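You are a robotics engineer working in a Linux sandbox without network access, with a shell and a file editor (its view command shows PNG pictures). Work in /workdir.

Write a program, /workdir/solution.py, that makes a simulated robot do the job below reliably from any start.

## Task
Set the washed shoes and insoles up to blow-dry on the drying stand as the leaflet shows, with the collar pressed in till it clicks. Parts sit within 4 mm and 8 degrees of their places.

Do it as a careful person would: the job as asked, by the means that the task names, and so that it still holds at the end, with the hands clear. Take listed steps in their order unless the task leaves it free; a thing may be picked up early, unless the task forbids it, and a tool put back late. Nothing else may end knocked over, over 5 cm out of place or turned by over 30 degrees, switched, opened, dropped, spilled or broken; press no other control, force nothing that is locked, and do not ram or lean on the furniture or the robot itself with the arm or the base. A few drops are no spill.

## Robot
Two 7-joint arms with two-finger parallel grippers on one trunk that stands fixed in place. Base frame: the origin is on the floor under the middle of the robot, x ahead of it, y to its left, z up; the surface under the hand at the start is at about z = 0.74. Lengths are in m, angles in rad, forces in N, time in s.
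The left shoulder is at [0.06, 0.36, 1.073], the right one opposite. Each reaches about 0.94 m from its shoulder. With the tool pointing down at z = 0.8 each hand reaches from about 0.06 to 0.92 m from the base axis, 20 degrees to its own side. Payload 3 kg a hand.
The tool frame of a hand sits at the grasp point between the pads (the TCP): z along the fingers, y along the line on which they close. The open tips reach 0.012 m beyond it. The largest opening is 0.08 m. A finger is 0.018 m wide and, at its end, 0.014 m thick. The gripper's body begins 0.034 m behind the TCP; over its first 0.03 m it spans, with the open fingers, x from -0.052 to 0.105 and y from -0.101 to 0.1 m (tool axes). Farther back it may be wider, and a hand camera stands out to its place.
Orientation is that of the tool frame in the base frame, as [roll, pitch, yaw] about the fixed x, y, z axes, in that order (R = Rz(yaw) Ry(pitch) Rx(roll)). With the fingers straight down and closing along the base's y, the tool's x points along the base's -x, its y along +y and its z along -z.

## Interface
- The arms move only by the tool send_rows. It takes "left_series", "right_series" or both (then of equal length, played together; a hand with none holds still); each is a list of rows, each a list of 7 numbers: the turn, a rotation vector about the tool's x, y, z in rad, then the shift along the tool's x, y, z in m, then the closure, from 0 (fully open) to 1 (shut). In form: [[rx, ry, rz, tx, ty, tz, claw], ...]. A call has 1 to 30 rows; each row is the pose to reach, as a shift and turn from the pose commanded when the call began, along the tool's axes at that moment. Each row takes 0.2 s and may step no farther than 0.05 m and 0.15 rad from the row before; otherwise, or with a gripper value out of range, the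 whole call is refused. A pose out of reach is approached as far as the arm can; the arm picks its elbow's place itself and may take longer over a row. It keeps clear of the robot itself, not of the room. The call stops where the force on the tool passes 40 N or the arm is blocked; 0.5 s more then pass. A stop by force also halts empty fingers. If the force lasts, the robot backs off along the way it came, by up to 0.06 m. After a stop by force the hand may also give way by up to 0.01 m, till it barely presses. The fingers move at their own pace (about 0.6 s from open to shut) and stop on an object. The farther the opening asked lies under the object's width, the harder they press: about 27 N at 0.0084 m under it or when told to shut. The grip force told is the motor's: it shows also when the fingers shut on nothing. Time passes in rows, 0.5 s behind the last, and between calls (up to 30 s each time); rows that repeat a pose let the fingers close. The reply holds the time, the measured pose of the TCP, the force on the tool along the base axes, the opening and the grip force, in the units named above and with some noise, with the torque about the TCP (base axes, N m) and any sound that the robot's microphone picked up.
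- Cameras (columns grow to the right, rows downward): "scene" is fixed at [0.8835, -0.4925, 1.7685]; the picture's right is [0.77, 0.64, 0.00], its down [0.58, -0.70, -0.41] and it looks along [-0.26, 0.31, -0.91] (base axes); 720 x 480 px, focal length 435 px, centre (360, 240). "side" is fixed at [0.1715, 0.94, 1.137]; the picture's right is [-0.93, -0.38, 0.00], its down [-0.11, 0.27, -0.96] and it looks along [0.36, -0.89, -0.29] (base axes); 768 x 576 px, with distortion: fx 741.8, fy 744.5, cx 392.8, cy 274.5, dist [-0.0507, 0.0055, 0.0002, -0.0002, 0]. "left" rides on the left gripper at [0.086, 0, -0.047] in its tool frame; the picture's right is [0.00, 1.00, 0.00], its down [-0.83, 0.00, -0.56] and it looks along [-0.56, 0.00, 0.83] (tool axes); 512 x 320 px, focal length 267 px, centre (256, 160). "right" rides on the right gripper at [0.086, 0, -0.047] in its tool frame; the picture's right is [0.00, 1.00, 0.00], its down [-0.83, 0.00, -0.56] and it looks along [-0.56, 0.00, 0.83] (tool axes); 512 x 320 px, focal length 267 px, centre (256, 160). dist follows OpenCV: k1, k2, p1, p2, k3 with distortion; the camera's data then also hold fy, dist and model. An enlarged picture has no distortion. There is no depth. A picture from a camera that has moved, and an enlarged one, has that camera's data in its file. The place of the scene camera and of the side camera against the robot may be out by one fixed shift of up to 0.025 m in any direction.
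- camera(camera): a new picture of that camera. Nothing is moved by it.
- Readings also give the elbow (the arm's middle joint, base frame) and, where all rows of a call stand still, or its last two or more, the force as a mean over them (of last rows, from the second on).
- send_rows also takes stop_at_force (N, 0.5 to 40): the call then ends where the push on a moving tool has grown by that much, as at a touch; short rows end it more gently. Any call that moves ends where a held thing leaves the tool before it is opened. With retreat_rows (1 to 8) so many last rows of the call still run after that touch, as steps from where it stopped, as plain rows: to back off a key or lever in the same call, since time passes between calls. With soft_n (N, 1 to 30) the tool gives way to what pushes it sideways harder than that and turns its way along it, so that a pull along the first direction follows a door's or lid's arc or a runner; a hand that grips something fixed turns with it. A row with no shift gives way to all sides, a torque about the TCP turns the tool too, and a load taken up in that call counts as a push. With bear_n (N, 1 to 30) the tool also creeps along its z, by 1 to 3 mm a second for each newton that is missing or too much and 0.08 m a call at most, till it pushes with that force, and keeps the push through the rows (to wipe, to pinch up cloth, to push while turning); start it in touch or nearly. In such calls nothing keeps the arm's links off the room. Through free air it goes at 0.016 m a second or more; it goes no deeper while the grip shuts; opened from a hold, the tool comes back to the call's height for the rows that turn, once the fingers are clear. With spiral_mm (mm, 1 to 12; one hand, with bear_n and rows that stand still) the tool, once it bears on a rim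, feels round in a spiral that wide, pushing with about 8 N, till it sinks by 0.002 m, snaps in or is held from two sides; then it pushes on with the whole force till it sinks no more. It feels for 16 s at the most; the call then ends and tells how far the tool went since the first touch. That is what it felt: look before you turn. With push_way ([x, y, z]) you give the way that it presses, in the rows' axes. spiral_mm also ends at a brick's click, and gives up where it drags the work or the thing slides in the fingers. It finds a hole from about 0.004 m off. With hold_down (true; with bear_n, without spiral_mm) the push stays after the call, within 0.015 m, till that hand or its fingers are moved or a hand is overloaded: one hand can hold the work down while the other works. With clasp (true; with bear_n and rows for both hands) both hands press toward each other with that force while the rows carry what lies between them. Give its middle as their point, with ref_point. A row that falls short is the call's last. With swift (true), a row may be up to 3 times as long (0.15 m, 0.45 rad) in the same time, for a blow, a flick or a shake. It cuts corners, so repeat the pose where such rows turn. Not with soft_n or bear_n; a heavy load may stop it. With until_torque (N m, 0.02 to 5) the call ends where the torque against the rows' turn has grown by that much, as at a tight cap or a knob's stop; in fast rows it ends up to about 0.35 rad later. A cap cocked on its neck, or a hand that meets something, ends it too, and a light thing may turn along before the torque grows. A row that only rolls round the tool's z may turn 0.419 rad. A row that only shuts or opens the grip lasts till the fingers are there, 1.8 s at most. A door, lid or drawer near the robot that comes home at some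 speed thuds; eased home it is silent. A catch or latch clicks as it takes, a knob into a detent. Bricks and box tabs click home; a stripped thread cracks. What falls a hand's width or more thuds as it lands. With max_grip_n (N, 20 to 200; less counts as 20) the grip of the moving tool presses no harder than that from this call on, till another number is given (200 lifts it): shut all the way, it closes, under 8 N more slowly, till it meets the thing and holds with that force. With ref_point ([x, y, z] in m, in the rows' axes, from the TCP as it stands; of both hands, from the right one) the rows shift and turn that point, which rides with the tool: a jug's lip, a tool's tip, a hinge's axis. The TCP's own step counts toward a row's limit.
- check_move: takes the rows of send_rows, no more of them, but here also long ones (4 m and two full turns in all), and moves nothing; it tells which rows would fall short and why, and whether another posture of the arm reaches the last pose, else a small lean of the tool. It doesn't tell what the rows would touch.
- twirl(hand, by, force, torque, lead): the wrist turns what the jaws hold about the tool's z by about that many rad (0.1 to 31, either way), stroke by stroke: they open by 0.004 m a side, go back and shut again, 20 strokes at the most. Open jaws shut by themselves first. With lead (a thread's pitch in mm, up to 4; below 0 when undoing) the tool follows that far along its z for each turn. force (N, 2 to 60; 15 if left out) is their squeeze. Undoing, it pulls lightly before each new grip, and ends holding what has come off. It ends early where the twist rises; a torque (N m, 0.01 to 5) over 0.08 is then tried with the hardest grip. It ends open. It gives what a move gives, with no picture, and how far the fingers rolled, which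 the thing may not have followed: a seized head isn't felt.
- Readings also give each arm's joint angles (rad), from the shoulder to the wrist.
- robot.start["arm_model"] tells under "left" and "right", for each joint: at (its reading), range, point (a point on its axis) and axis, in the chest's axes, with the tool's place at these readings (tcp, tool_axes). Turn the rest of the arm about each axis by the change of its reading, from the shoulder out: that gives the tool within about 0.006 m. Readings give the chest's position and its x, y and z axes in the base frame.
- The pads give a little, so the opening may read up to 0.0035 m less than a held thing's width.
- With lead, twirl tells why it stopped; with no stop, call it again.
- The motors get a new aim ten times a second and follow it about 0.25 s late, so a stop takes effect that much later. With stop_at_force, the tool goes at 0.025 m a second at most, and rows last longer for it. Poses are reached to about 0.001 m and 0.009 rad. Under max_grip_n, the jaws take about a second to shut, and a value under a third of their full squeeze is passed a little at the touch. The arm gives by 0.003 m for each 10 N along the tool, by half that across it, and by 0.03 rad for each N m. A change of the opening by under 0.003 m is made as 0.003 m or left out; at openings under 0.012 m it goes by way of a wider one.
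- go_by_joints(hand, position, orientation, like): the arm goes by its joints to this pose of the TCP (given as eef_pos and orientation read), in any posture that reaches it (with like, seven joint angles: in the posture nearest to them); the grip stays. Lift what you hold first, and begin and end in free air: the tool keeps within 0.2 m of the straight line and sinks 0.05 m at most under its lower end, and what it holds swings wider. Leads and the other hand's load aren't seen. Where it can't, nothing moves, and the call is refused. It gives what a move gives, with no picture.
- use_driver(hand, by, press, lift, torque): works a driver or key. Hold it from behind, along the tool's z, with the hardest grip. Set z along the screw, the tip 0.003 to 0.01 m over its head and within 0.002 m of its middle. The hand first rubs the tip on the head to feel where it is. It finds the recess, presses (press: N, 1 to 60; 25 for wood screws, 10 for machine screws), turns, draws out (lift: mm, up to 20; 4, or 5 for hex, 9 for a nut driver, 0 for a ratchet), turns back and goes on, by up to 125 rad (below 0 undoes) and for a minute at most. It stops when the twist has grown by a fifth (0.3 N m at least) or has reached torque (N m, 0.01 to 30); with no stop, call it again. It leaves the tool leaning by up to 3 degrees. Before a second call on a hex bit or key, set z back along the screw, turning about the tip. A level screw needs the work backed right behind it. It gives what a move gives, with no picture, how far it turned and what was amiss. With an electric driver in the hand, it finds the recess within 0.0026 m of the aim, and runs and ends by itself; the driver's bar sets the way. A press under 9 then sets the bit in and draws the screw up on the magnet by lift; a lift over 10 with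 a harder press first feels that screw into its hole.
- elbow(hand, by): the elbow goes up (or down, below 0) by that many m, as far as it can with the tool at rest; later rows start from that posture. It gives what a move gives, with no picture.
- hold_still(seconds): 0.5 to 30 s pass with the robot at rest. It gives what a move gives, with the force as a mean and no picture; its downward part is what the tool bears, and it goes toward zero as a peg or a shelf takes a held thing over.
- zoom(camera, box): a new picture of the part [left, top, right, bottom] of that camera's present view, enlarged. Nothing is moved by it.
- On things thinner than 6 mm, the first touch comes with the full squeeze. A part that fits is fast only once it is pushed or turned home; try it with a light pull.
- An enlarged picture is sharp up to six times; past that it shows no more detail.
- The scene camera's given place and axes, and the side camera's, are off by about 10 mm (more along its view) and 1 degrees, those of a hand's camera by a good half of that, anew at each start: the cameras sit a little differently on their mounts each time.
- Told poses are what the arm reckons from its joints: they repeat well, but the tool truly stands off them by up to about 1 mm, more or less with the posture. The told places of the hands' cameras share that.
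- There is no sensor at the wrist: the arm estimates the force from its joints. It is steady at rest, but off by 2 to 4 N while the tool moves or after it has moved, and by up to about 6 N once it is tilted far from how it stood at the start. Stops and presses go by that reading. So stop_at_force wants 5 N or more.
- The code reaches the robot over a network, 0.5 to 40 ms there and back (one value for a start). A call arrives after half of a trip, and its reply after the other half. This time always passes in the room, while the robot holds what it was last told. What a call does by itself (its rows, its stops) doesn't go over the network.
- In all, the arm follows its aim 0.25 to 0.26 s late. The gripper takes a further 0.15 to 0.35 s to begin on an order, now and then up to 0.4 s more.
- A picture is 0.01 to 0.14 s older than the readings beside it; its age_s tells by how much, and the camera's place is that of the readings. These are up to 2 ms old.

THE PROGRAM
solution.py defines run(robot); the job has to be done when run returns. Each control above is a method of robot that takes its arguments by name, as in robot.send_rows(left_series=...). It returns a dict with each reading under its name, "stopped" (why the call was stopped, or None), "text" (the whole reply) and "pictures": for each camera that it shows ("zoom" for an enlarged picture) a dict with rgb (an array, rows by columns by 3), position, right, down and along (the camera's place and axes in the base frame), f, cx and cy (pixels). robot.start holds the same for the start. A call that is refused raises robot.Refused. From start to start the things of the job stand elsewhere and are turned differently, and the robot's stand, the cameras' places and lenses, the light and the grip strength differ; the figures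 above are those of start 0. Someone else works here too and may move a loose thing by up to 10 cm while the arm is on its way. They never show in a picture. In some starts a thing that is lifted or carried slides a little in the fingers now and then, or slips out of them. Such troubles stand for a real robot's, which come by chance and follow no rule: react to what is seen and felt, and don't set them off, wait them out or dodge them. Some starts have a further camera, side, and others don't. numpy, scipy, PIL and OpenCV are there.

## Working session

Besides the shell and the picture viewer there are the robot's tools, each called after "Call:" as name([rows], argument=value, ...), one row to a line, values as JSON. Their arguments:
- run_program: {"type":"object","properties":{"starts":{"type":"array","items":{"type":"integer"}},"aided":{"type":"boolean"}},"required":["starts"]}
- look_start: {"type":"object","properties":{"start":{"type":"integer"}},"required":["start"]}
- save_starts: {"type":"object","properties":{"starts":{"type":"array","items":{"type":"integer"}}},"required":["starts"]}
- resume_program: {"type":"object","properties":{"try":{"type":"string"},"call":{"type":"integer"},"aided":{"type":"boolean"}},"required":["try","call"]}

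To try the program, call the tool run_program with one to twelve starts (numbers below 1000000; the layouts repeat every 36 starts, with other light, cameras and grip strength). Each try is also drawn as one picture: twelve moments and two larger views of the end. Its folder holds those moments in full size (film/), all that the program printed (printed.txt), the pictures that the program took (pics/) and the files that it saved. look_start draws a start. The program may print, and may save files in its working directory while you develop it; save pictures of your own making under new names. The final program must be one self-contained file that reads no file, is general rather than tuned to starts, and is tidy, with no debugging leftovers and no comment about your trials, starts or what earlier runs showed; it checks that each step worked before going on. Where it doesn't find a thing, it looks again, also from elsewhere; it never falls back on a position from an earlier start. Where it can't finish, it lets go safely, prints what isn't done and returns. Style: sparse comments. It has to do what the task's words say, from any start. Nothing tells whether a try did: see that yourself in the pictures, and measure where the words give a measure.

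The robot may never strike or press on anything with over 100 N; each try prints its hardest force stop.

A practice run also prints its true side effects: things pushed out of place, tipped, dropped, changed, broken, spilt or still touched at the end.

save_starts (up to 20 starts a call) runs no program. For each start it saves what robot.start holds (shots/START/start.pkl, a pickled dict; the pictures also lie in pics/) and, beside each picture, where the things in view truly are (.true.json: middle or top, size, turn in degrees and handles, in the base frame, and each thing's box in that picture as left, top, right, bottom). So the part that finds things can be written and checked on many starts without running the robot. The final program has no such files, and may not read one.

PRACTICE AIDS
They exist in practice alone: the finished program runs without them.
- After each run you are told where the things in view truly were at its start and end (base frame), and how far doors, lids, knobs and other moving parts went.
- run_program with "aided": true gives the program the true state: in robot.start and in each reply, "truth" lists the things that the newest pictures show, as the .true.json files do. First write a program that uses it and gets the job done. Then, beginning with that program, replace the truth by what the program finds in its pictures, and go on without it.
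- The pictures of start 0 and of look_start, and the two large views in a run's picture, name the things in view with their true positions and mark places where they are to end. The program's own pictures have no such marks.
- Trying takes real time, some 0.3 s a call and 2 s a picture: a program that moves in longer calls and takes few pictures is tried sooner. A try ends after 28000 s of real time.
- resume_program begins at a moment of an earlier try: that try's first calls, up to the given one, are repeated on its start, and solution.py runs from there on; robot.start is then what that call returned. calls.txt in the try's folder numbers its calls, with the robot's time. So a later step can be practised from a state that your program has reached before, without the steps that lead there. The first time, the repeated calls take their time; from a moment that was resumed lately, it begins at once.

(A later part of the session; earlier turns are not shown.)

```bash
cd /workdir; cat src/f_plan.py
```

```text
# ---------------------------------------------------------------- planning

SIDES = ('left', 'right')
STANDOFF = 85
PARK = {'left': shift(420, 500, 380) @ turn(z=-90) @ DOWN, 'right': shift(480, -400, 380) @ turn(z=-90) @ DOWN}


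def other_side(side):
    return SIDES[side == 'left']


def bulk(side, T):
    """Middles of balls of 62 mm radius that fill the arm from the hand to the elbow."""
    _, wrist, elbow, _ = posture(side, T)
    return np.vstack([apply(T, [(0, 0, -155), (0, 0, -207)]), np.linspace(wrist, elbow, 6)])


class Table:
    """The table fills a corner of the room: walls stand at its back and on its right.

    Until its edges are measured the walls count as near.
    """
    DEPTH, WIDTH = 830, 1280

    def __init__(self):
        self.front, self.back, self.right, self.left = 200, 1000, -510, 780

    def measure(self, views):
        front, left = table_edges(views)
        if front is not None:
            self.front, self.back = front, front + self.DEPTH
        if left is not None:
            self.right, self.left = left - self.WIDTH, left

    def holds(self, points, margin=25):
        x, y = points[..., 0], points[..., 1]
        return (abs(2 * x - self.front - self.back) < self.back - self.front - 2 * margin) & (
            abs(2 * y - self.right - self.left) < self.left - self.right - 2 * margin)


class Room:
    """What the hand, the wrist and a carried thing have to keep clear of."""

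    def __init__(self, things, table, floor, setbacks, hands=None):
        """All below the height floor counts as taken.

        setbacks lists the tool poses that have led to trouble, each with its hand.
        hands gives the pose and opening of each hand as an obstacle to the other; by default they are parked.
        """
        self.table, self.floor, self.setbacks = table, floor, setbacks
        self.parts = [(t.middle, t.mesh.radius, apply(t.T, t.mesh.cloud)) for t in things]
        self.tree = cKDTree(np.vstack([[(0, 0, -1e3)], *[part[2] for part in self.parts]]), balanced_tree=False)
        self.hands = hands or {side: (PARK[side], WIDE) for side in SIDES}
        self.balls = {side: bulk(side, T) for side, (T, _) in self.hands.items()}

    def to_other_arm(self, side, T, opening, balls):
        others, (there, width) = self.balls[other_side(side)], self.hands[other_side(side)]
        gap = min(cdist(balls, others).min() - 160, cdist(apply(T, hand_corners(opening)), others).min() - 62,
                  cdist(apply(there, hand_corners(width)), balls).min() - 62)
        if length(T[:3, 3] - there[:3, 3]) < 330:
            gap = min(gap, hand_gap(apply(inv(T) @ there, hand_mesh(round(width)).cloud[::3]), opening))
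        return gap

    def to_walls(self, points):
        table = self.table
        return min(table.back - points[:, 0].max(), points[:, 1].min() - table.right, points[:, 2].min() - self.floor)

    def distances(self, points, limit):
        return np.minimum(self.tree.query(points, distance_upper_bound=limit)[0], limit)

    def to_things(self, points, limit=30):
        return self.distances(points, limit).min()

    def gap(self, side, T, opening, load=None):
        """The least clearance, up to 30 mm, with the tool at T; load holds points in the tool frame."""
        balls = bulk(side, T)
        gap = min(self.to_walls(apply(T, hand_corners(opening))), self.to_walls(balls[2:]) - 62,
                  self.to_things(balls[2:], 92) - 62, balls[-1, 1] - self.table.right - 125,
                  self.to_other_arm(side, T, opening, balls))
        back, middle = inv(T), apply(T, (0, 0, -130))
        for centre, radius, points in self.parts:
            if gap > -5 and length(centre - middle) < radius + 215:
                gap = min(gap, hand_gap(apply(back, points), opening))
        if load is not None:
            points = apply(T, load)
            gap = min(gap, self.to_walls(points), self.to_things(points))
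        return gap

    def route(self, arm, goal):
        """The lowest clear way of the hand to the goal."""
        side, start, opening, load = arm.side, arm.T, max(arm.opening, arm.gap), arm.load
        leave, arrive = (min(15, self.gap(side, T, opening, load)) - 2 for T in (start, goal))

        def raised(T, height, inward):
            back = unit((SHOULDER[side] - T[:3, 3]) * (1, 1, 0))
            return shift(*(inward * back + max(height - T[2, 3], 0) * UP)) @ T

        def shortfall(legs, bound):
            worst = 0
            for poses, need in legs:
                if not np.isfinite(strain(side, np.array(poses))).all():
                    worst = max(worst, 3)
                if (posture(side, np.array(poses))[3] > 718).any():
                    worst = max(worst, 12)
                for T in poses:
                    if worst >= bound:
                        return worst
                    worst = max(worst, need - self.gap(side, T, opening, load))
            return worst

        def by(out, a, b):
            return [(between(start, out, 15, 6) + between(out, a, 22, 6), leave), (sweep(side, a, b), 22),
                    (between(b, goal, 22, 6), arrive)]

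        def ways():
            if max(np.divide(apart(start, goal), (60, 20))) < 1:
                yield [(between(start, goal, 15, 6), min(leave, arrive))]
            exits = [start] if arm.held or leave > 12 else [start @ shift(z=-60), start]
            low = min(start[2, 3], goal[2, 3])
            for rise, inward in sorted(itertools.product((0, 25, 50, 80, 120, 170, 240), (0, 50, 120, -70)),
                                       key=lambda pair: np.abs(pair).sum()):
                for out in exits:
                    yield by(out, raised(out, low + rise, inward), raised(goal, low + rise, inward))
            for _ in range(80):
                if least > 8:
                    height = RANDOM.uniform(low, 460)
                    a, b = (shift(*RANDOM.normal(size=2) * spread) @ raised(T, height, 0)
                            for T, spread in ((exits[0], 90), (goal, 40)))
                    yield by(exits[0], a, b)

        best, least = None, 18
        for legs in ways():
            missing = shortfall(legs, least)
            if missing < least:
                best, least = [T for poses, _ in legs for T in poses], missing
            if least <= 0:
                break
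        if best is None:
            raise Mishap(f'no clear way for the {side} hand')
        return best

    def doubt(self, side, T):
        """The cost of the tool poses' likeness to those that have led to trouble."""
        squares = [(T - bad)[..., :3, :] ** 2 for hand, bad in self.setbacks if hand == side]
        return sum(7 * np.exp(-(square / (0.3, 0.3, 0.3, 3600)).sum((-2, -1))) for square in squares)

    def toll(self, side, T, opening, closed):
        """The cost of the tight spots when the hand comes to T along its fingers and lifts from there."""
        ways = [(T @ shift(z=-back), opening) for back in (0, 20, 50, STANDOFF)]
        ways += [(shift(z=rise) @ T, closed) for rise in (25, 55)]
        strains, gap = strain(side, np.array([way[0] for way in ways])), 30
        for where, width in ways:
            gap = min(gap, self.gap(side, where, width))
            if gap < 0.6 or np.isinf(strains).any():
                return np.inf
        if gap < 12 and self.gap(side, T, closed) < 0.6:
            return np.inf
        return excess(11, gap, 3) + strains.max() - strains[0] + self.doubt(side, T)

    def viewpoint(self, side, target, distance, heading=None, slopes=(32, 44, 56), rate=None):
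        """An easy and clear tool pose from which the hand's camera looks at the target, and its cost.

        rate, if given, tells what a tool pose adds to the cost.
        """
        tries = list(itertools.product(range(0, 360, 15), slopes, (1, 1.2, 1.5)))
        poses = np.array([turn(y=slope - 55.8, z=yaw) @ DOWN for yaw, slope, _ in tries])
        for T, (_, _, far) in zip(poses, tries):
            T[:3, 3] = target - apply(T @ CAMERA, (0, 0, far * distance))
        yaws, slopes, fars = np.transpose(tries)
        costs = strain(side, poses) + self.doubt(side, poses) + 8 * (fars - 1) + (slopes - slopes.min()) / 24
        costs += excess(0.1, posture(side, poses)[0][:, 5], 0.2)
        if heading is not None:
            costs += (wrap(np.radians(yaws - heading)) / 0.3) ** 2
        for k in np.flatnonzero(np.isfinite(costs)) if rate else ():
            costs[k] += rate(poses[k])
        for k in np.argsort(costs):
            if np.isfinite(costs[k]) and self.gap(side, poses[k], WIDE) > 25:
                return costs[k], poses[k]
        return np.inf, None


class Stop:
    """A place where a thing can be taken up or put down, as the poses that it may have there and their costs.

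    actual is the pose of a thing that stands there now, if the fingers may press it into one of the others.
    After rate, costs holds a lower bound for each pose, hand and grasp; check makes the best of them exact.
    """

    def __init__(self, kind, poses, costs=0, seat=None, base=None, actual=None):
        self.kind, self.seat, self.base, self.actual = kind, seat, base, actual
        self.poses = (np.array(poses)[:, None] @ kind.twins).reshape(-1, 4, 4)
        self.extra = np.repeat(np.zeros(len(poses)) + costs, len(kind.twins))

    def rate(self, holds):
        tools = self.poses[:, None] @ np.array([g.T for g in holds])
        fine = (tools[..., 2, :3] @ hand_corners(60).T).min(-1) + tools[..., 2, 3] > 1
        fine &= [not (g.spare and self.seat) for g in holds]
        self.holds, self.checked = holds, {}
        self.costs = np.full((len(self.poses), 2, len(holds)), np.inf)
        for k, side in enumerate(SIDES):
            self.costs[:, k][fine] = strain(side, tools[fine])
        self.costs += self.extra[:, None, None]

    def check(self, room, side, g, taking):
        """Adds the clearance to the cost of the best pose for this hand and grasp; False if that was done before."""
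        k = self.costs[:, side, g].argmin()
        if (k, side, g) in self.checked:
            return False
        grasp = self.holds[g]
        T, best = self.poses[k] @ grasp.T, (np.inf, None)
        openings = [(grasp.opening, 0), (grasp.width + 7, 1 + taking)]
        if self.actual is not None:
            openings += [(grasp.width + 11, 1), (grasp.width + 28, 1)]
        for opening, price in openings:
            if price < best[0] and (self.kind.admits(inv(self.actual) @ T, opening - 1.5) if self.actual is not None
                                    else not price or self.kind.admits(grasp.T, opening)):
                best = min(best, (room.toll(SIDES[side], T, opening, grasp.width) + price, opening), key=first)
        self.costs[k, side, g] += best[0]
        self.checked[k, side, g] = best[1]
        return True

    def choice(self, side, g):
        """The thing's pose and the opening of the fingers."""
        k = self.costs[:, side, g].argmin()
        return self.poses[k], self.checked[k, side, g]


class InHand(Stop):
    """Where a chain begins if a hand has the thing already, in the last of the holds."""

    def __init__(self, arm):
        self.side = SIDES.index(arm.side)

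    def rate(self, holds):
        self.costs = np.full((1, 2, len(holds)), np.inf)
        self.costs[0, self.side, -1] = 0

    def check(self, *_):
        return False


class Handover(Stop):
    """Where a chain begins if one hand takes the thing from the source and passes it to the other."""
    TURNS = np.array([turn(z=yaw) @ turn(y=tilt) @ turn(z=spin) @ DOWN for yaw in range(0, 360, 20)
                      for tilt in (20, 40, 60, 80, 95) for spin in range(0, 360, 30)])
    SPOTS = sorted(itertools.product((500,), (0, -120, 120), (200, 300)), key=lambda s: abs(s[1]) + 3 * s[2])

    def __init__(self, kind, source):
        self.kind, self.source = kind, source

    def rate(self, holds):
        self.source.rate(holds)
        self.holds, self.checked = holds, {}
        tools = np.array([g.T for g in holds])
        self.takers = [k for k, g in enumerate(holds) if not g.spare]
        facing = np.einsum('gi,tli->gtl', tools[:, :3, 2], (self.kind.twins[:, None] @ tools[self.takers])[..., :3, 2])
        self.pairs = np.where(facing < 0.3, 22 + 3 * facing, np.inf) + np.array([g.cost for g in holds])[:, None, None]
        self.pairs = np.stack([self.pairs, self.pairs])
        self.costs = np.full((len(self.kind.twins), 2, len(holds)), np.inf)
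        for side in (0, 1):
            self.costs[:, side, self.takers] = self.totals(side).min(0)

    def totals(self, side):
        """The costs by the giver's grasp, the twin and the taker's grasp."""
        return self.source.costs[:, 1 - side].min(0)[:, None, None] + self.pairs[side]

    def best(self, side, g):
        totals = self.totals(side)[..., self.takers.index(g)]
        return np.unravel_index(totals.argmin(), totals.shape)

    def check(self, room, side, g, _):
        pick, twin = self.best(side, g)
        if not self.source.check(room, 1 - side, pick, True):
            if (side, pick, twin, g) in self.checked:
                return False
            cost, self.checked[side, pick, twin, g] = self.meeting(room, side, self.holds[pick], twin, self.holds[g])
            self.pairs[side, pick, twin, self.takers.index(g)] += cost
        self.costs[:, side, self.takers] = self.totals(side).min(0)
        return True

    def meeting(self, room, side, pick, twin, grasp):
        """The cost of passing the thing between these grasps, and the giver's pose for it."""
        giver, taker = SIDES[1 - side], SIDES[side]
        relative, gap = inv(pick.T) @ self.kind.twins[twin] @ grasp.T, 30
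        for own, other in ((0, 0), (0, 25), (25, 0), (0, 55), (55, 0)):
            T = shift(z=other) @ inv(relative) @ shift(z=-own)
            for giving, taking in ((pick.opening, grasp.opening), (pick.width, grasp.width)):
                gap = min(gap, hand_gap(apply(T, hand_mesh(round(giving)).cloud[::3]), taking))
            if gap < 6:
                return np.inf, None
        for spot in self.SPOTS:
            poses = shift(*spot) @ self.TURNS
            ways = [(giver, poses), (giver, poses @ shift(z=-STANDOFF)),
                    (taker, poses @ relative), (taker, poses @ relative @ shift(z=-STANDOFF))]
            costs = sum(strain(arm, T) + excess(T[:, 2, 2], -0.5, 0.4) + room.doubt(arm, T) for arm, T in ways) / 2
            for k in np.argsort(costs)[:25]:
                if np.isfinite(costs[k]) and all(room.gap(arm, T[k], WIDE) > 25 for arm, T in ways) and cdist(
                        bulk(giver, poses[k])[1:], bulk(taker, poses[k] @ relative)[1:]).min() > 230:
                    return costs[k] + excess(16, gap, 3), poses[k]
        return np.inf, None

    def choice(self, side, g):
        """The giver's grasp and pose, and the twin that the taker goes by."""
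        pick, twin = self.best(side, g)
        return pick, self.checked[side, pick, twin, g], self.kind.twins[twin]


def cheapest(room, holds, stops, bound):
    """The best chain of up to three carries from the first stop to the second, as its cost and its carries.

    A carry is (from, to, side, grasp). Clearances are worked out only for chains that look best.
    """
    stops = [copy.copy(stop) for stop in stops]
    for stop in stops:
        stop.rate(holds)
    prices = np.tile([12 + g.cost for g in holds], 2)
    least = np.array([stop.costs.min(0).ravel() for stop in stops])
    legs = np.array([(least + row + prices).min(1) for row in least])
    np.fill_diagonal(legs, 0)
    while True:
        onward = legs.copy()
        onward[1:, 0] = np.inf
        totals = onward[0][:, None] + onward + onward[:, 1]
        a, b = np.unravel_index(totals.argmin(), totals.shape)
        if not totals[a, b] < bound:
            return np.inf, []
        chain = list(dict.fromkeys([0, a, b, 1]))
        carries = [(m, n, *divmod((least[m] + least[n] + prices).argmin(), len(holds)))
                   for m, n in zip(chain, chain[1:])]
        for m, side, g in sorted((m, side, g) for *ends, side, g in carries for m in ends):
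            if stops[m].check(room, side, g, m == 0):
                least[m] = stops[m].costs.min(0).ravel()
                legs[m] = legs[:, m] = (least + least[m] + prices).min(1)
                legs[m, m] = 0
                break
        else:
            return totals[a, b], [(stops[m], stops[n], side, g) for m, n, side, g in carries]
```

```bash
cd /workdir; cat tmp/m.py; head -c 1200 runs/067_start210/calls.txt; echo; grep -nE "pop|snap|thud|left the tool|40 N" runs/067_start210/calls.txt | cut -c1-200 | head -30; wc -l runs/067_start210/calls.txt; ls runs/067_start210/pics | wc -l; cat runs/067_start210/printed.txt
```

```text
import sys,glob,cv2,numpy as np,os
run=sys.argv[1]; a,b=int(sys.argv[2]),int(sys.argv[3]); step=int(sys.argv[4]) if len(sys.argv)>4 else 1
fs=[f for f in sorted(glob.glob(f'/workdir/runs/{run}/pics/*.png'),key=lambda f:int(os.path.basename(f).split('_')[0])) if a<=int(os.path.basename(f).split('_')[0])<=b][::step][:20]
ims=[]
for f in fs:
    im=cv2.convertScaleAbs(cv2.resize(cv2.imread(f),(384,240)),alpha=1.3); cv2.putText(im,os.path.basename(f)[:-4],(5,20),0,0.6,(0,0,255),2); ims.append(im)
while len(ims)%4: ims.append(0*ims[0])
cv2.imwrite('/workdir/tmp/h1.png',np.vstack([np.hstack(ims[k:k+4]) for k in range(0,len(ims),4)]))
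1 2.1 s send_rows
2 3.2 s send_rows
3 4.5 s send_rows
4 5.7 s send_rows
5 6.8 s send_rows
6 7.8 s go_by_joints
7 8.9 s send_rows
8 10.0 s send_rows
9 11.0 s go_by_joints
10 12.1 s send_rows
11 14.7 s send_rows
12 16.2 s send_rows
13 16.3 s camera
14 18.9 s send_rows
15 20.3 s send_rows
16 20.3 s camera
17 23.1 s send_rows
18 24.6 s go_by_joints
19 24.6 s camera
20 27.2 s send_rows
21 28.4 s send_rows
22 28.4 s camera
23 31.3 s send_rows
24 34.0 s send_rows
25 36.5 s send_rows
26 37.9 s send_rows
27 37.9 s camera
28 40.5 s send_rows
29 42.0 s go_by_joints
30 43.1 s send_rows
31 43.1 s camera
32 45.8 s send_rows
33 45.8 s camera
34 48.4 s send_rows
35 49.5 s send_rows
36 49.6 s camera
37 64.3 s send_rows
38 66.6 s send_rows
39 68.0 s go_by_joints
40 68.1 s camera
41 70.7 s send_rows
42 71.8 s send_rows
43 71.9 s camera
44 74.5 s send_rows
45 76.6 s send_rows
46 76.7 s camera
47 79.3 s send_rows
48 81.8 s send_rows
49 84.4 s send_rows
50 87.0 s send_rows
51 89.1 s send_rows
52 89.1 s camera
53 91.9 s send_rows
54 93.8 s send_rows
55 95.5 s go_by_joints
56 95.5 s camera
57 98.2 s send_rows
58 99.3 s send_rows
59 99.3 s camera
60 105.5 s send_rows
61 108.0 s send_rows
62 110.6 s send_ro
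2164 runs/067_start210/calls.txt
1096
Not in place: collar, dryer
```

View /workdir/runs/067_start210/film.png

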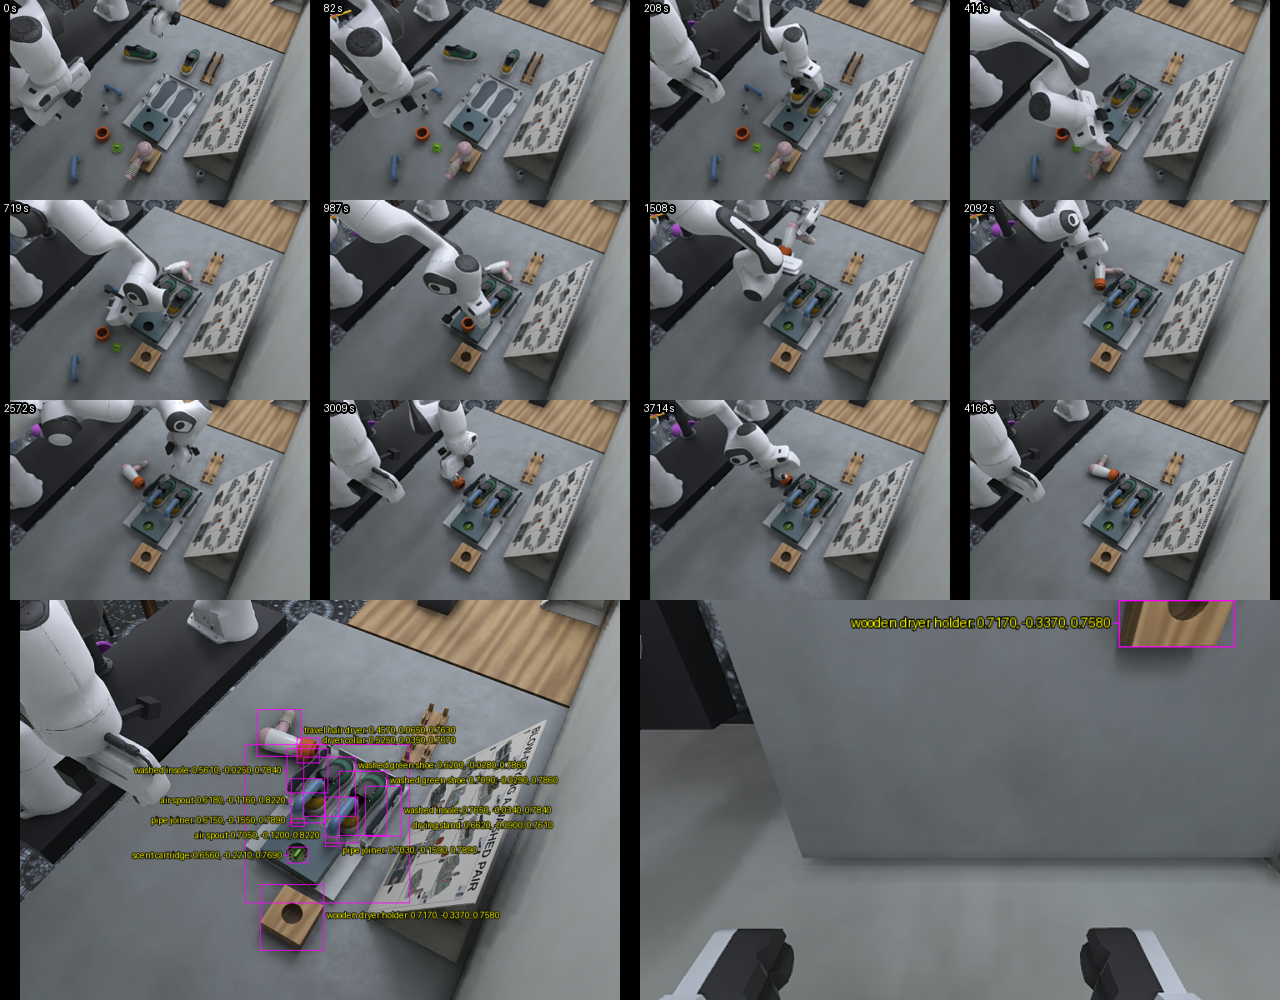

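```bash
cd /workdir; awk '$2>980 && $2<1520' runs/067_start210/calls.txt | awk '{printf "%s:%s:%s ", $1,$2,substr($4,1,4)}' | fold -w 200; echo; cat runs/067_start210/*.txt | grep -v " s " | head; ls runs/067_start210
```

```text
645:980.7:send 646:980.7:came 647:980.9:zoom 648:980.9:zoom 649:984.9:send 650:986.6:send 651:989.4:send 652:991.9:send 653:993.5:go_b 654:995.8:send 655:995.9:came 656:997.2:send 657:997.3:came 658:9
98.4:send 659:999.4:send 660:1000.3:send 661:1001.2:send 662:1004.2:send 663:1005.7:send 664:1007.3:send 665:1011.6:send 666:1014.1:send 667:1016.8:send 668:1019.3:send 669:1021.8:send 670:1023.8:send
 671:1023.8:came 672:1027.3:send 673:1030.6:send 674:1030.6:zoom 675:1035.4:send 676:1036.4:send 677:1037.3:send 678:1038.2:send 679:1038.3:came 680:1038.3:zoom 681:1042.6:send 682:1043.6:send 683:104
4.5:send 684:1045.5:send 685:1047.7:send 686:1047.7:zoom 687:1053.3:send 688:1054.0:send 689:1054.1:came 690:1054.1:zoom 691:1058.3:send 692:1060.3:send 693:1060.3:zoom 694:1066.0:send 695:1082.7:send
 696:1083.8:send 697:1086.5:send 698:1088.0:go_b 699:1089.9:send 700:1093.2:send 701:1093.3:came 702:1096.6:send 703:1097.4:send 704:1097.4:came 705:1100.0:send 706:1102.1:go_b 707:1102.2:came 708:110
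8.1:send 709:1110.7:send 710:1112.5:go_b 711:1114.0:send 712:1116.6:send 713:1119.3:send 714:1120.0:send 715:1120.1:came 716:1122.9:send 717:1124.6:send 718:1124.7:zoom 719:1129.2:send 720:1130.2:send
 721:1131.1:send 722:1132.1:send 723:1132.1:came 724:1132.2:zoom 725:1136.1:send 726:1137.0:send 727:1137.9:send 728:1138.9:send 729:1141.4:send 730:1143.7:send 731:1145.0:send 732:1147.1:send 733:114
7.2:came 734:1147.6:came 735:1147.6:zoom 736:1151.3:send 737:1153.0:send 738:1156.0:send 739:1158.6:send 740:1161.1:send 741:1163.7:send 742:1164.7:send 743:1164.8:came 744:1167.4:send 745:1169.0:go_b
 746:1170.2:send 747:1170.2:came 748:1172.9:send 749:1174.5:send 750:1174.5:came 751:1182.1:send 752:1184.6:send 753:1187.1:send 754:1187.9:send 755:1190.8:send 756:1193.3:send 757:1195.9:send 758:119
5.9:came 759:1197.2:send 760:1197.2:came 761:1198.1:send 762:1198.2:came 763:1198.9:send 764:1199.9:send 765:1200.8:send 766:1201.8:send 767:1204.7:send 768:1206.7:send 769:1206.8:came 770:1207.8:send
 771:1208.7:send 772:1209.7:send 773:1209.7:came 774:1210.0:came 775:1211.2:send 776:1212.2:send 777:1213.1:send 778:1214.1:send 779:1215.0:send 780:1217.0:send 781:1219.1:send 782:1219.2:came 783:121
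9.2:came 784:1222.8:send 785:1225.3:send 786:1227.5:send 787:1229.0:go_b 788:1229.0:zoom 789:1230.0:send 790:1230.0:came 791:1230.8:send 792:1231.8:send 793:1232.7:send 794:1233.7:send 795:1236.6:send
 796:1238.2:send 797:1238.2:came 798:1239.2:send 799:1239.2:came 800:1239.2:came 801:1240.4:send 802:1241.4:send 803:1242.3:send 804:1243.2:send 805:1244.5:send 806:1246.6:send 807:1248.4:send 808:125
0.6:send 809:1250.6:came 810:1250.7:zoom 811:1253.0:send 812:1253.0:zoom 813:1254.1:send 814:1254.1:came 815:1254.9:send 816:1255.8:send 817:1256.8:send 818:1257.7:send 819:1260.7:send 820:1262.2:send
 821:1262.2:came 822:1263.2:send 823:1264.2:send 824:1264.2:came 825:1264.5:came 826:1265.7:send 827:1266.7:send 828:1267.6:send 829:1268.5:send 830:1269.5:send 831:1271.6:send 832:1273.4:send 833:127
5.5:send 834:1275.6:came 835:1275.7:zoom 836:1278.4:send 837:1280.9:send 838:1282.5:go_b 839:1283.7:send 840:1286.2:send 841:1288.8:send 842:1291.4:send 843:1292.8:send 844:1292.8:zoom 845:1294.2:send
 846:1294.3:came 847:1295.5:send 848:1296.4:send 849:1297.3:send 850:1298.3:send 851:1301.2:send 852:1303.3:send 853:1303.3:came 854:1305.2:send 855:1307.8:send 856:1309.0:send 857:1309.0:came 858:130
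9.5:came 859:1312.2:send 860:1313.1:send 861:1314.1:send 862:1315.0:send 863:1315.0:came 864:1315.5:came 865:1317.4:send 866:1318.4:send 867:1319.3:send 868:1320.3:send 869:1322.5:send 870:1322.5:came
 871:1325.6:send 872:1327.8:send 873:1329.5:send 874:1331.7:send 875:1331.7:came 876:1332.1:came 877:1335.9:send 878:1337.5:send 879:1337.5:came 880:1340.1:send 881:1341.0:send 882:1341.1:came 883:134
3.7:send 884:1344.6:send 885:1344.7:came 886:1356.5:send 887:1357.9:go_b 888:1360.6:send 889:1362.0:send 890:1362.0:came 891:1364.6:send 892:1366.0:go_b 893:1367.2:send 894:1367.2:came 895:1369.8:send
 896:1370.8:send 897:1370.8:came 898:1374.8:send 899:1377.4:send 900:1378.7:send 901:1378.8:came 902:1381.4:send 903:1382.7:send 904:1382.8:came 905:1385.3:send 906:1386.3:send 907:1386.3:came 908:139
2.9:send 909:1395.4:send 910:1395.5:came 911:1398.1:send 912:1399.4:send 913:1399.5:came 914:1402.1:send 915:1404.0:send 916:1404.0:came 917:1410.4:send 918:1413.0:send 919:1415.7:send 920:1416.6:send
 921:1420.1:send 922:1422.7:send 923:1424.6:send 924:1424.6:zoom 925:1425.6:send 926:1425.7:came 927:1426.5:send 928:1427.4:send 929:1428.3:send 930:1429.3:send 931:1432.2:send 932:1433.8:send 933:143
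3.8:came 934:1434.8:send 935:1435.7:send 936:1436.7:send 937:1436.7:came 938:1436.8:came 939:1437.8:send 940:1438.7:send 941:1439.7:send 942:1440.6:send 943:1441.7:send 944:1443.9:send 945:1445.8:send
 946:1448.0:send 947:1448.0:came 948:1448.1:zoom 949:1465.8:send 950:1468.4:send 951:1469.5:send 952:1472.6:send 953:1475.1:send 954:1477.8:send 955:1479.2:send 956:1479.2:zoom 957:1480.2:send 958:148
0.2:zoom 959:1481.0:send 960:1482.0:send 961:1482.9:send 962:1483.8:send 963:1486.8:send 964:1488.5:send 965:1488.6:zoom 966:1490.1:send 967:1493.0:send 968:1495.6:send 969:1496.9:go_b 970:1499.4:send
 971:1501.2:send 972:1501.2:zoom 973:1504.4:send 974:1507.0:send 975:1508.5:send 976:1508.5:zoom 977:1510.4:send 978:1515.8:send 979:1518.5:send 
Not in place: collar, dryer
calls.txt
film
film.png
pics
printed.txt
solution.py
```

```bash
cd /workdir; python3 tmp/m.py 067_start210 670 800 2; cp tmp/h1.png tmp/h2.png; python3 tmp/m.py 067_start210 800 915 2
```

```text
(no output)
```

View /workdir/tmp/h2.png

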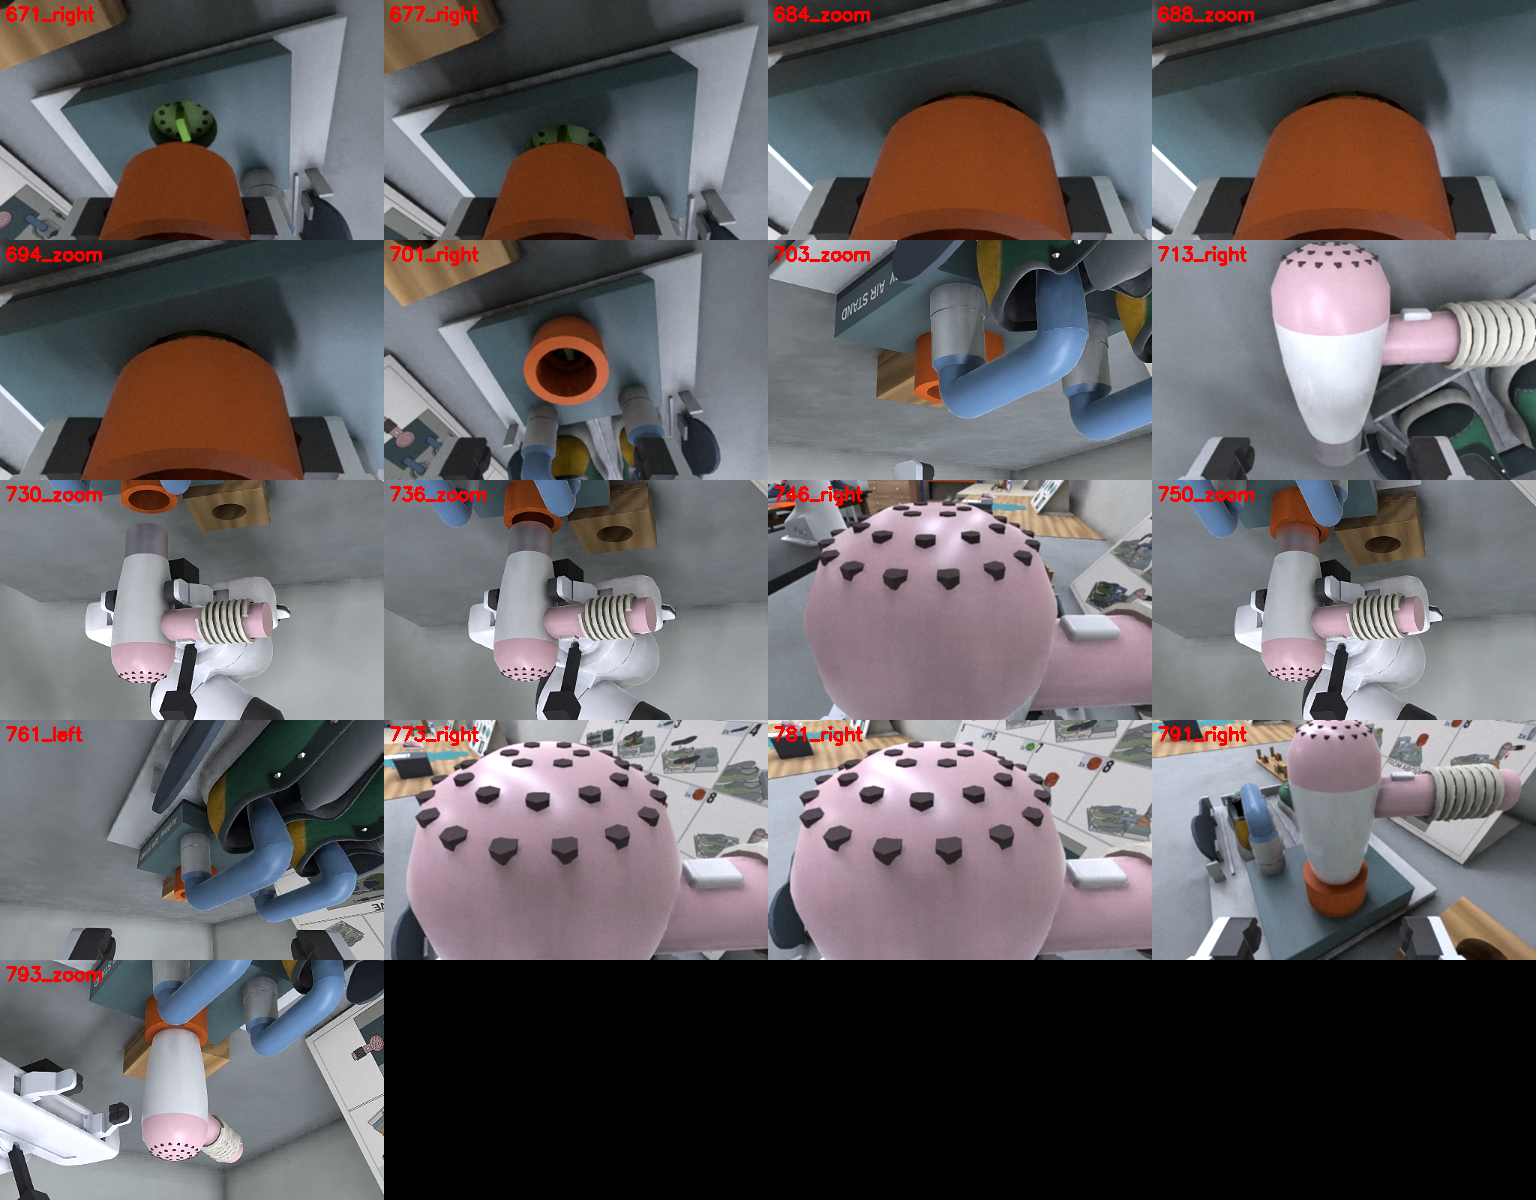

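View /workdir/tmp/h1.png

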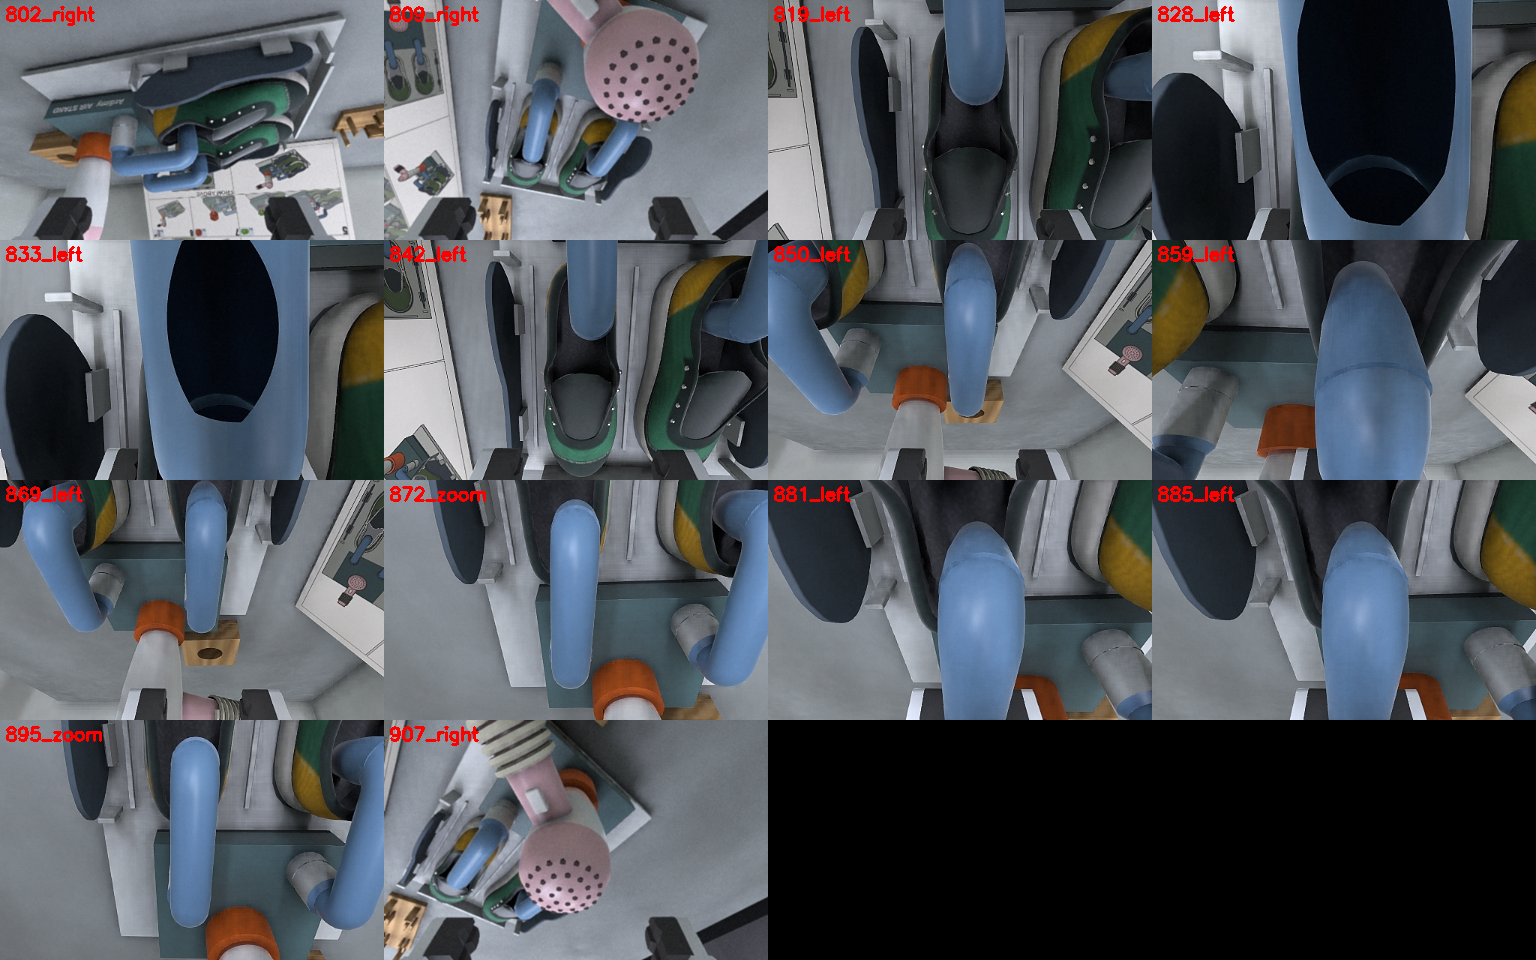

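```bash
cd /workdir; python3 tmp/m.py 067_start210 905 1010 1; cp tmp/h1.png tmp/h2.png; ls runs/067_start210/pics | sort -n | awk -F_ '$1>900 && $1<1100' | grep png | tr '\n' ' '
```

```text
905_zoom.png 907_right.png 914_right.png 918_right.png 919_right.png 924_right.png 925_right.png 931_right.png 936_right.png 937_right.png 940_right.png 943_right.png 946_right.png 952_right.png 956_right.png 959_right.png 963_right.png 966_right.png 969_right.png 972_right.png 975_right.png 978_right.png 986_zoom.png 988_left.png 996_left.png 1000_left.png 1001_left.png 1010_left.png 1011_zoom.png 1019_zoom.png 1021_zoom.png 1028_zoom.png 1035_zoom.png 1040_zoom.png 1046_zoom.png 1049_zoom.png 1050_zoom.png 1058_zoom.png 1063_zoom.png 1064_zoom.png 1073_zoom.png 1076_zoom.png 1077_zoom.png 1092_left.png 1095_left.png 1098_left.png 
```

View /workdir/tmp/h2.png

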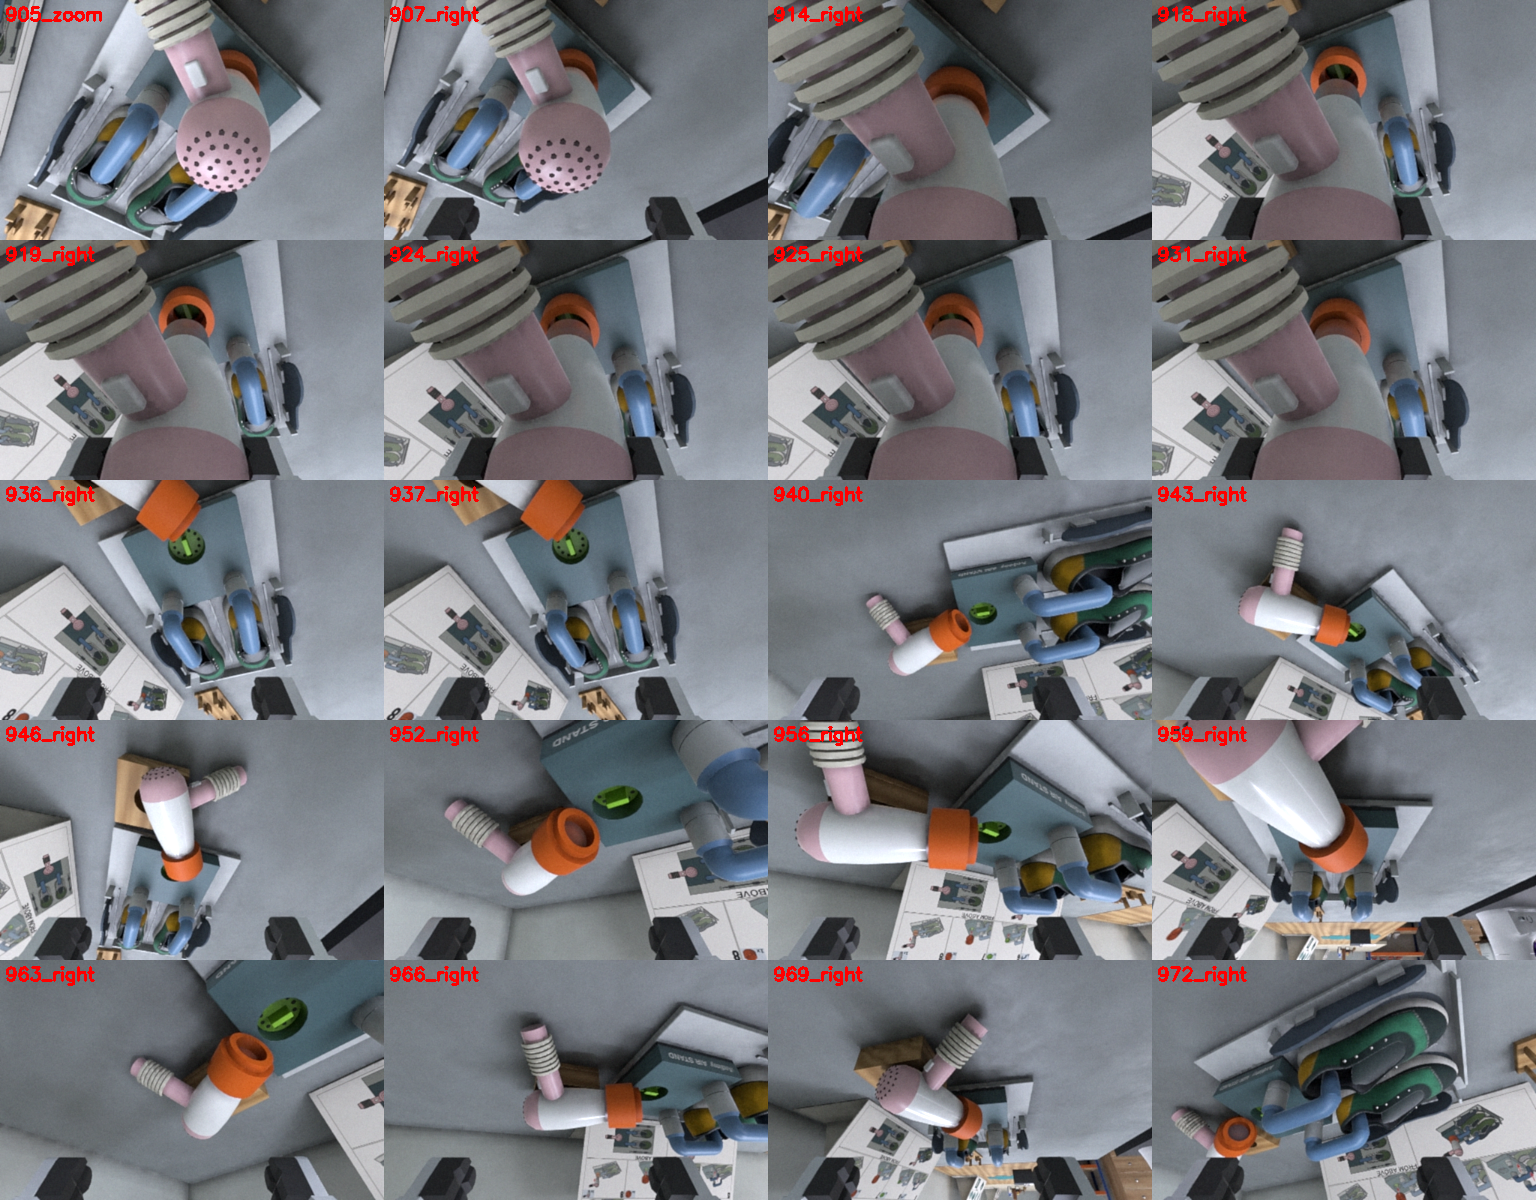

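```bash
cd /workdir; cat > solution.py <<'EOF'
import numpy as np
def show(r, tag):
    lines = [l for l in r['text'].split('\n') if not l.startswith(('left', 'chest', 'truth', 'right_joint', 'right_elbow'))]
    print(tag, ' | '.join(l[:150] for l in lines if l.strip())[:700])
def truth(robot, cam='right'):
    r = robot.camera(camera=cam)
    show(r, 'cam')
    for t in r.get('truth', []):
        if t['name'] in ('dryer collar', 'travel hair dryer', 'drying stand'): print('   ', t['name'], t['centre'], t['yaw'], t['tilt'])
def run(robot):
    show(robot.start, 'start')
    truth(robot)
    gap = robot.start['right_finger_gap']
    c = 1 - (gap + 0.012) / 0.08
    show(robot.send_rows(right_series=[[0, 0, 0, 0, 0, 0, c]] * 3), 'open')
    truth(robot)
    show(robot.send_rows(right_series=[[0, 0, 0, 0, 0, -0.0107 * k, c] for k in range(1, 9)]), 'back')
    truth(robot)
EOF
sed -n 850,877p runs/067_start210/calls.txt
```

```text
850 1298.3 s send_rows
851 1301.2 s send_rows
852 1303.3 s send_rows
853 1303.3 s camera
854 1305.2 s send_rows
855 1307.8 s send_rows
856 1309.0 s send_rows
857 1309.0 s camera
858 1309.5 s camera
859 1312.2 s send_rows
860 1313.1 s send_rows
861 1314.1 s send_rows
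862 1315.0 s send_rows
863 1315.0 s camera
864 1315.5 s camera
865 1317.4 s send_rows
866 1318.4 s send_rows
867 1319.3 s send_rows
868 1320.3 s send_rows
869 1322.5 s send_rows
870 1322.5 s camera
871 1325.6 s send_rows
872 1327.8 s send_rows
873 1329.5 s send_rows
874 1331.7 s send_rows
875 1331.7 s camera
876 1332.1 s camera
877 1335.9 s send_rows
```

Call:
resume_program(try="067_start210", call=872, aided=true)

```text
start 210: the program ran to its end; ended at 1332 s after 5 calls; force stops 0; side effects: none; picture: runs/069_start210/film.png
truly, at the start (base frame, m): drying stand middle [0.662, -0.09, 0.761], turned -93.0 degrees; washed green shoe middle [0.386, 0.125, 0.774], turned -154.0 degrees; washed insole middle [0.729, 0.241, 0.782], turned -85.0 degrees; pipe joiner middle [0.928, -0.293, 0.771], turned -167.0 degrees; air spout middle [0.505, -0.511, 0.768], turned 129.0 degrees; washed green shoe middle [0.637, 0.218, 0.774], turned -85.0 degrees; washed insole middle [0.769, 0.244, 0.782], turned -85.0 degrees; pipe joiner middle [0.442, -0.246, 0.771], turned -148.0 degrees; air spout middle [0.412, -0.144, 0.768], turned -1.0 degrees; scent cartridge middle [0.586, -0.357, 0.751], turned 10.0 degrees; travel hair dryer middle [0.718, -0.382, 0.817], turned -89.0 degrees; dryer collar middle [0.507, -0.344, 0.76], turned -177.0 degrees; wooden insole holder middle [0.751, 0.243, 0.76], turned -85.0 degrees; wooden dryer holder middle [0.717, -0.337, 0.758], turned -89.0 degrees; leaflet middle [0.93, -0.042, 0.873], turned -89.0 degrees
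truly, at the end (base frame, m): drying stand middle [0.662, -0.09, 0.761], turned -93.0 degrees; washed green shoe middle [0.709, -0.029, 0.786], turned -92.0 degrees; washed insole middle [0.561, -0.028, 0.784], turned -93.0 degrees; pipe joiner middle [0.615, -0.155, 0.789], turned -12.0 degrees; air spout middle [0.704, -0.12, 0.822], turned -91.0 degrees; washed green shoe middle [0.62, -0.029, 0.786], turned -94.0 degrees; washed insole middle [0.765, -0.034, 0.784], turned -93.0 degrees; pipe joiner middle [0.703, -0.159, 0.789], turned -150.0 degrees; air spout middle [0.618, -0.116, 0.822], turned -94.0 degrees; scent cartridge middle [0.656, -0.221, 0.769], turned 87.0 degrees; travel hair dryer middle [0.641, -0.354, 0.783], turned -146.0 degrees; dryer collar middle [0.638, -0.28, 0.8], turned -143.0 degrees; wooden dryer holder middle [0.717, -0.337, 0.758], turned -89.0 degrees; leaflet middle [0.93, -0.042, 0.873], turned -89.0 degrees
start time: 1327.8 | right_eef_pos: [0.6562, -0.2257, 0.8986] | right_orientation: [3.131, 0.01, -1.967] | right_contact_force: [-3.8, 1.0, 5.4] | right_mean force: [-3.61, 1.07, 4.41] | right_ft_torque: [-0.1, 0.0, -0.09] | right_finger_gap: 0.0554 | right_grip_force: 41.9 | right joints allow a turn about the tool's z of: [3.665, -3.316]
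cam taken
    drying stand [0.662, -0.09, 0.761] -93.0 0
    travel hair dryer [0.654, -0.267, 0.855] -93.0 2
    dryer collar [0.656, -0.222, 0.794] -156.0 0
open time: 1329.6 | right_eef_pos: [0.656, -0.2258, 0.8988] | right_orientation: [3.133, 0.012, -1.967] | right_contact_force: [-0.7, 0.2, -1.1] | right_mean force: [-1.72, 0.46, -1.02] | right_ft_torque: [-0.02, -0.29, 0.29] | right_finger_gap: 0.0674 | right_grip_force: 0.0 | right joints allow a turn about the tool's z of: [3.665, -3.316] | heard: pop
cam taken
    drying stand [0.662, -0.09, 0.761] -93.0 0
    travel hair dryer [0.651, -0.271, 0.855] -93.0 6
    dryer collar [0.655, -0.223, 0.796] -156.0 4
back time: 1331.8 | right_eef_pos: [0.6562, -0.2278, 0.9802] | right_orientation: [3.131, 0.012, -1.967] | right_contact_force: [-0.5, 1.1, -0.4] | right_ft_torque: [-0.18, -0.04, -0.13] | right_finger_gap: 0.0674 | right_grip_force: 0.1 | right joints allow a turn about the tool's z of: [3.142, -2.793]
cam taken
    drying stand [0.662, -0.09, 0.761] -93.0 0
    travel hair dryer [0.641, -0.354, 0.783] -146.0 88
    dryer collar [0.638, -0.28, 0.8] -143.0 89
```

```bash
cd /workdir; cat > tmp/rel.py <<'EOF'
import numpy as np
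def show(r, tag):
    print(tag, r['time'], np.round(np.array(r['right_eef_pos']) * 1000, 1), r['right_orientation'], 'F', r['right_contact_force'], 'T', r['right_ft_torque'], 'gap', r['right_finger_gap'], r['right_grip_force'], [l for l in r['text'].split('\n') if 'heard' in l], r.get('stopped') or '')
def truth(robot, cam='right'):
    r = robot.camera(camera=cam)
    print('    ', [(t['name'][-6:], t['centre'], t['yaw'], t['tilt']) for t in r.get('truth', []) if t['name'] in ('dryer collar', 'travel hair dryer')], r['text'][:50])
def rows(robot, tag, c, n=3, d=(0, 0, 0), **kw):
    r = robot.send_rows(right_series=[[0, 0, 0, *d, c]] * n, **kw); show(r, tag); truth(robot); return r
EOF
cat tmp/rel.py > solution.py; cat >> solution.py <<'EOF'
def run(robot):
    show(robot.start, 'start')
    rows(robot, 'still', 1, 5)
    for gap in (52, 55, 58, 61, 64, 67):
        r = rows(robot, 'open %d' % gap, 1 - gap / 80, 4)
    rows(robot, 'still', 1 - 67 / 80, 10)
    rows(robot, 'shut', 1, 4)
    rows(robot, 'bear', 1, 8, bear_n=30)
    rows(robot, 'open', 1 - 67 / 80, 3)
EOF
```

```text
(no output)
```

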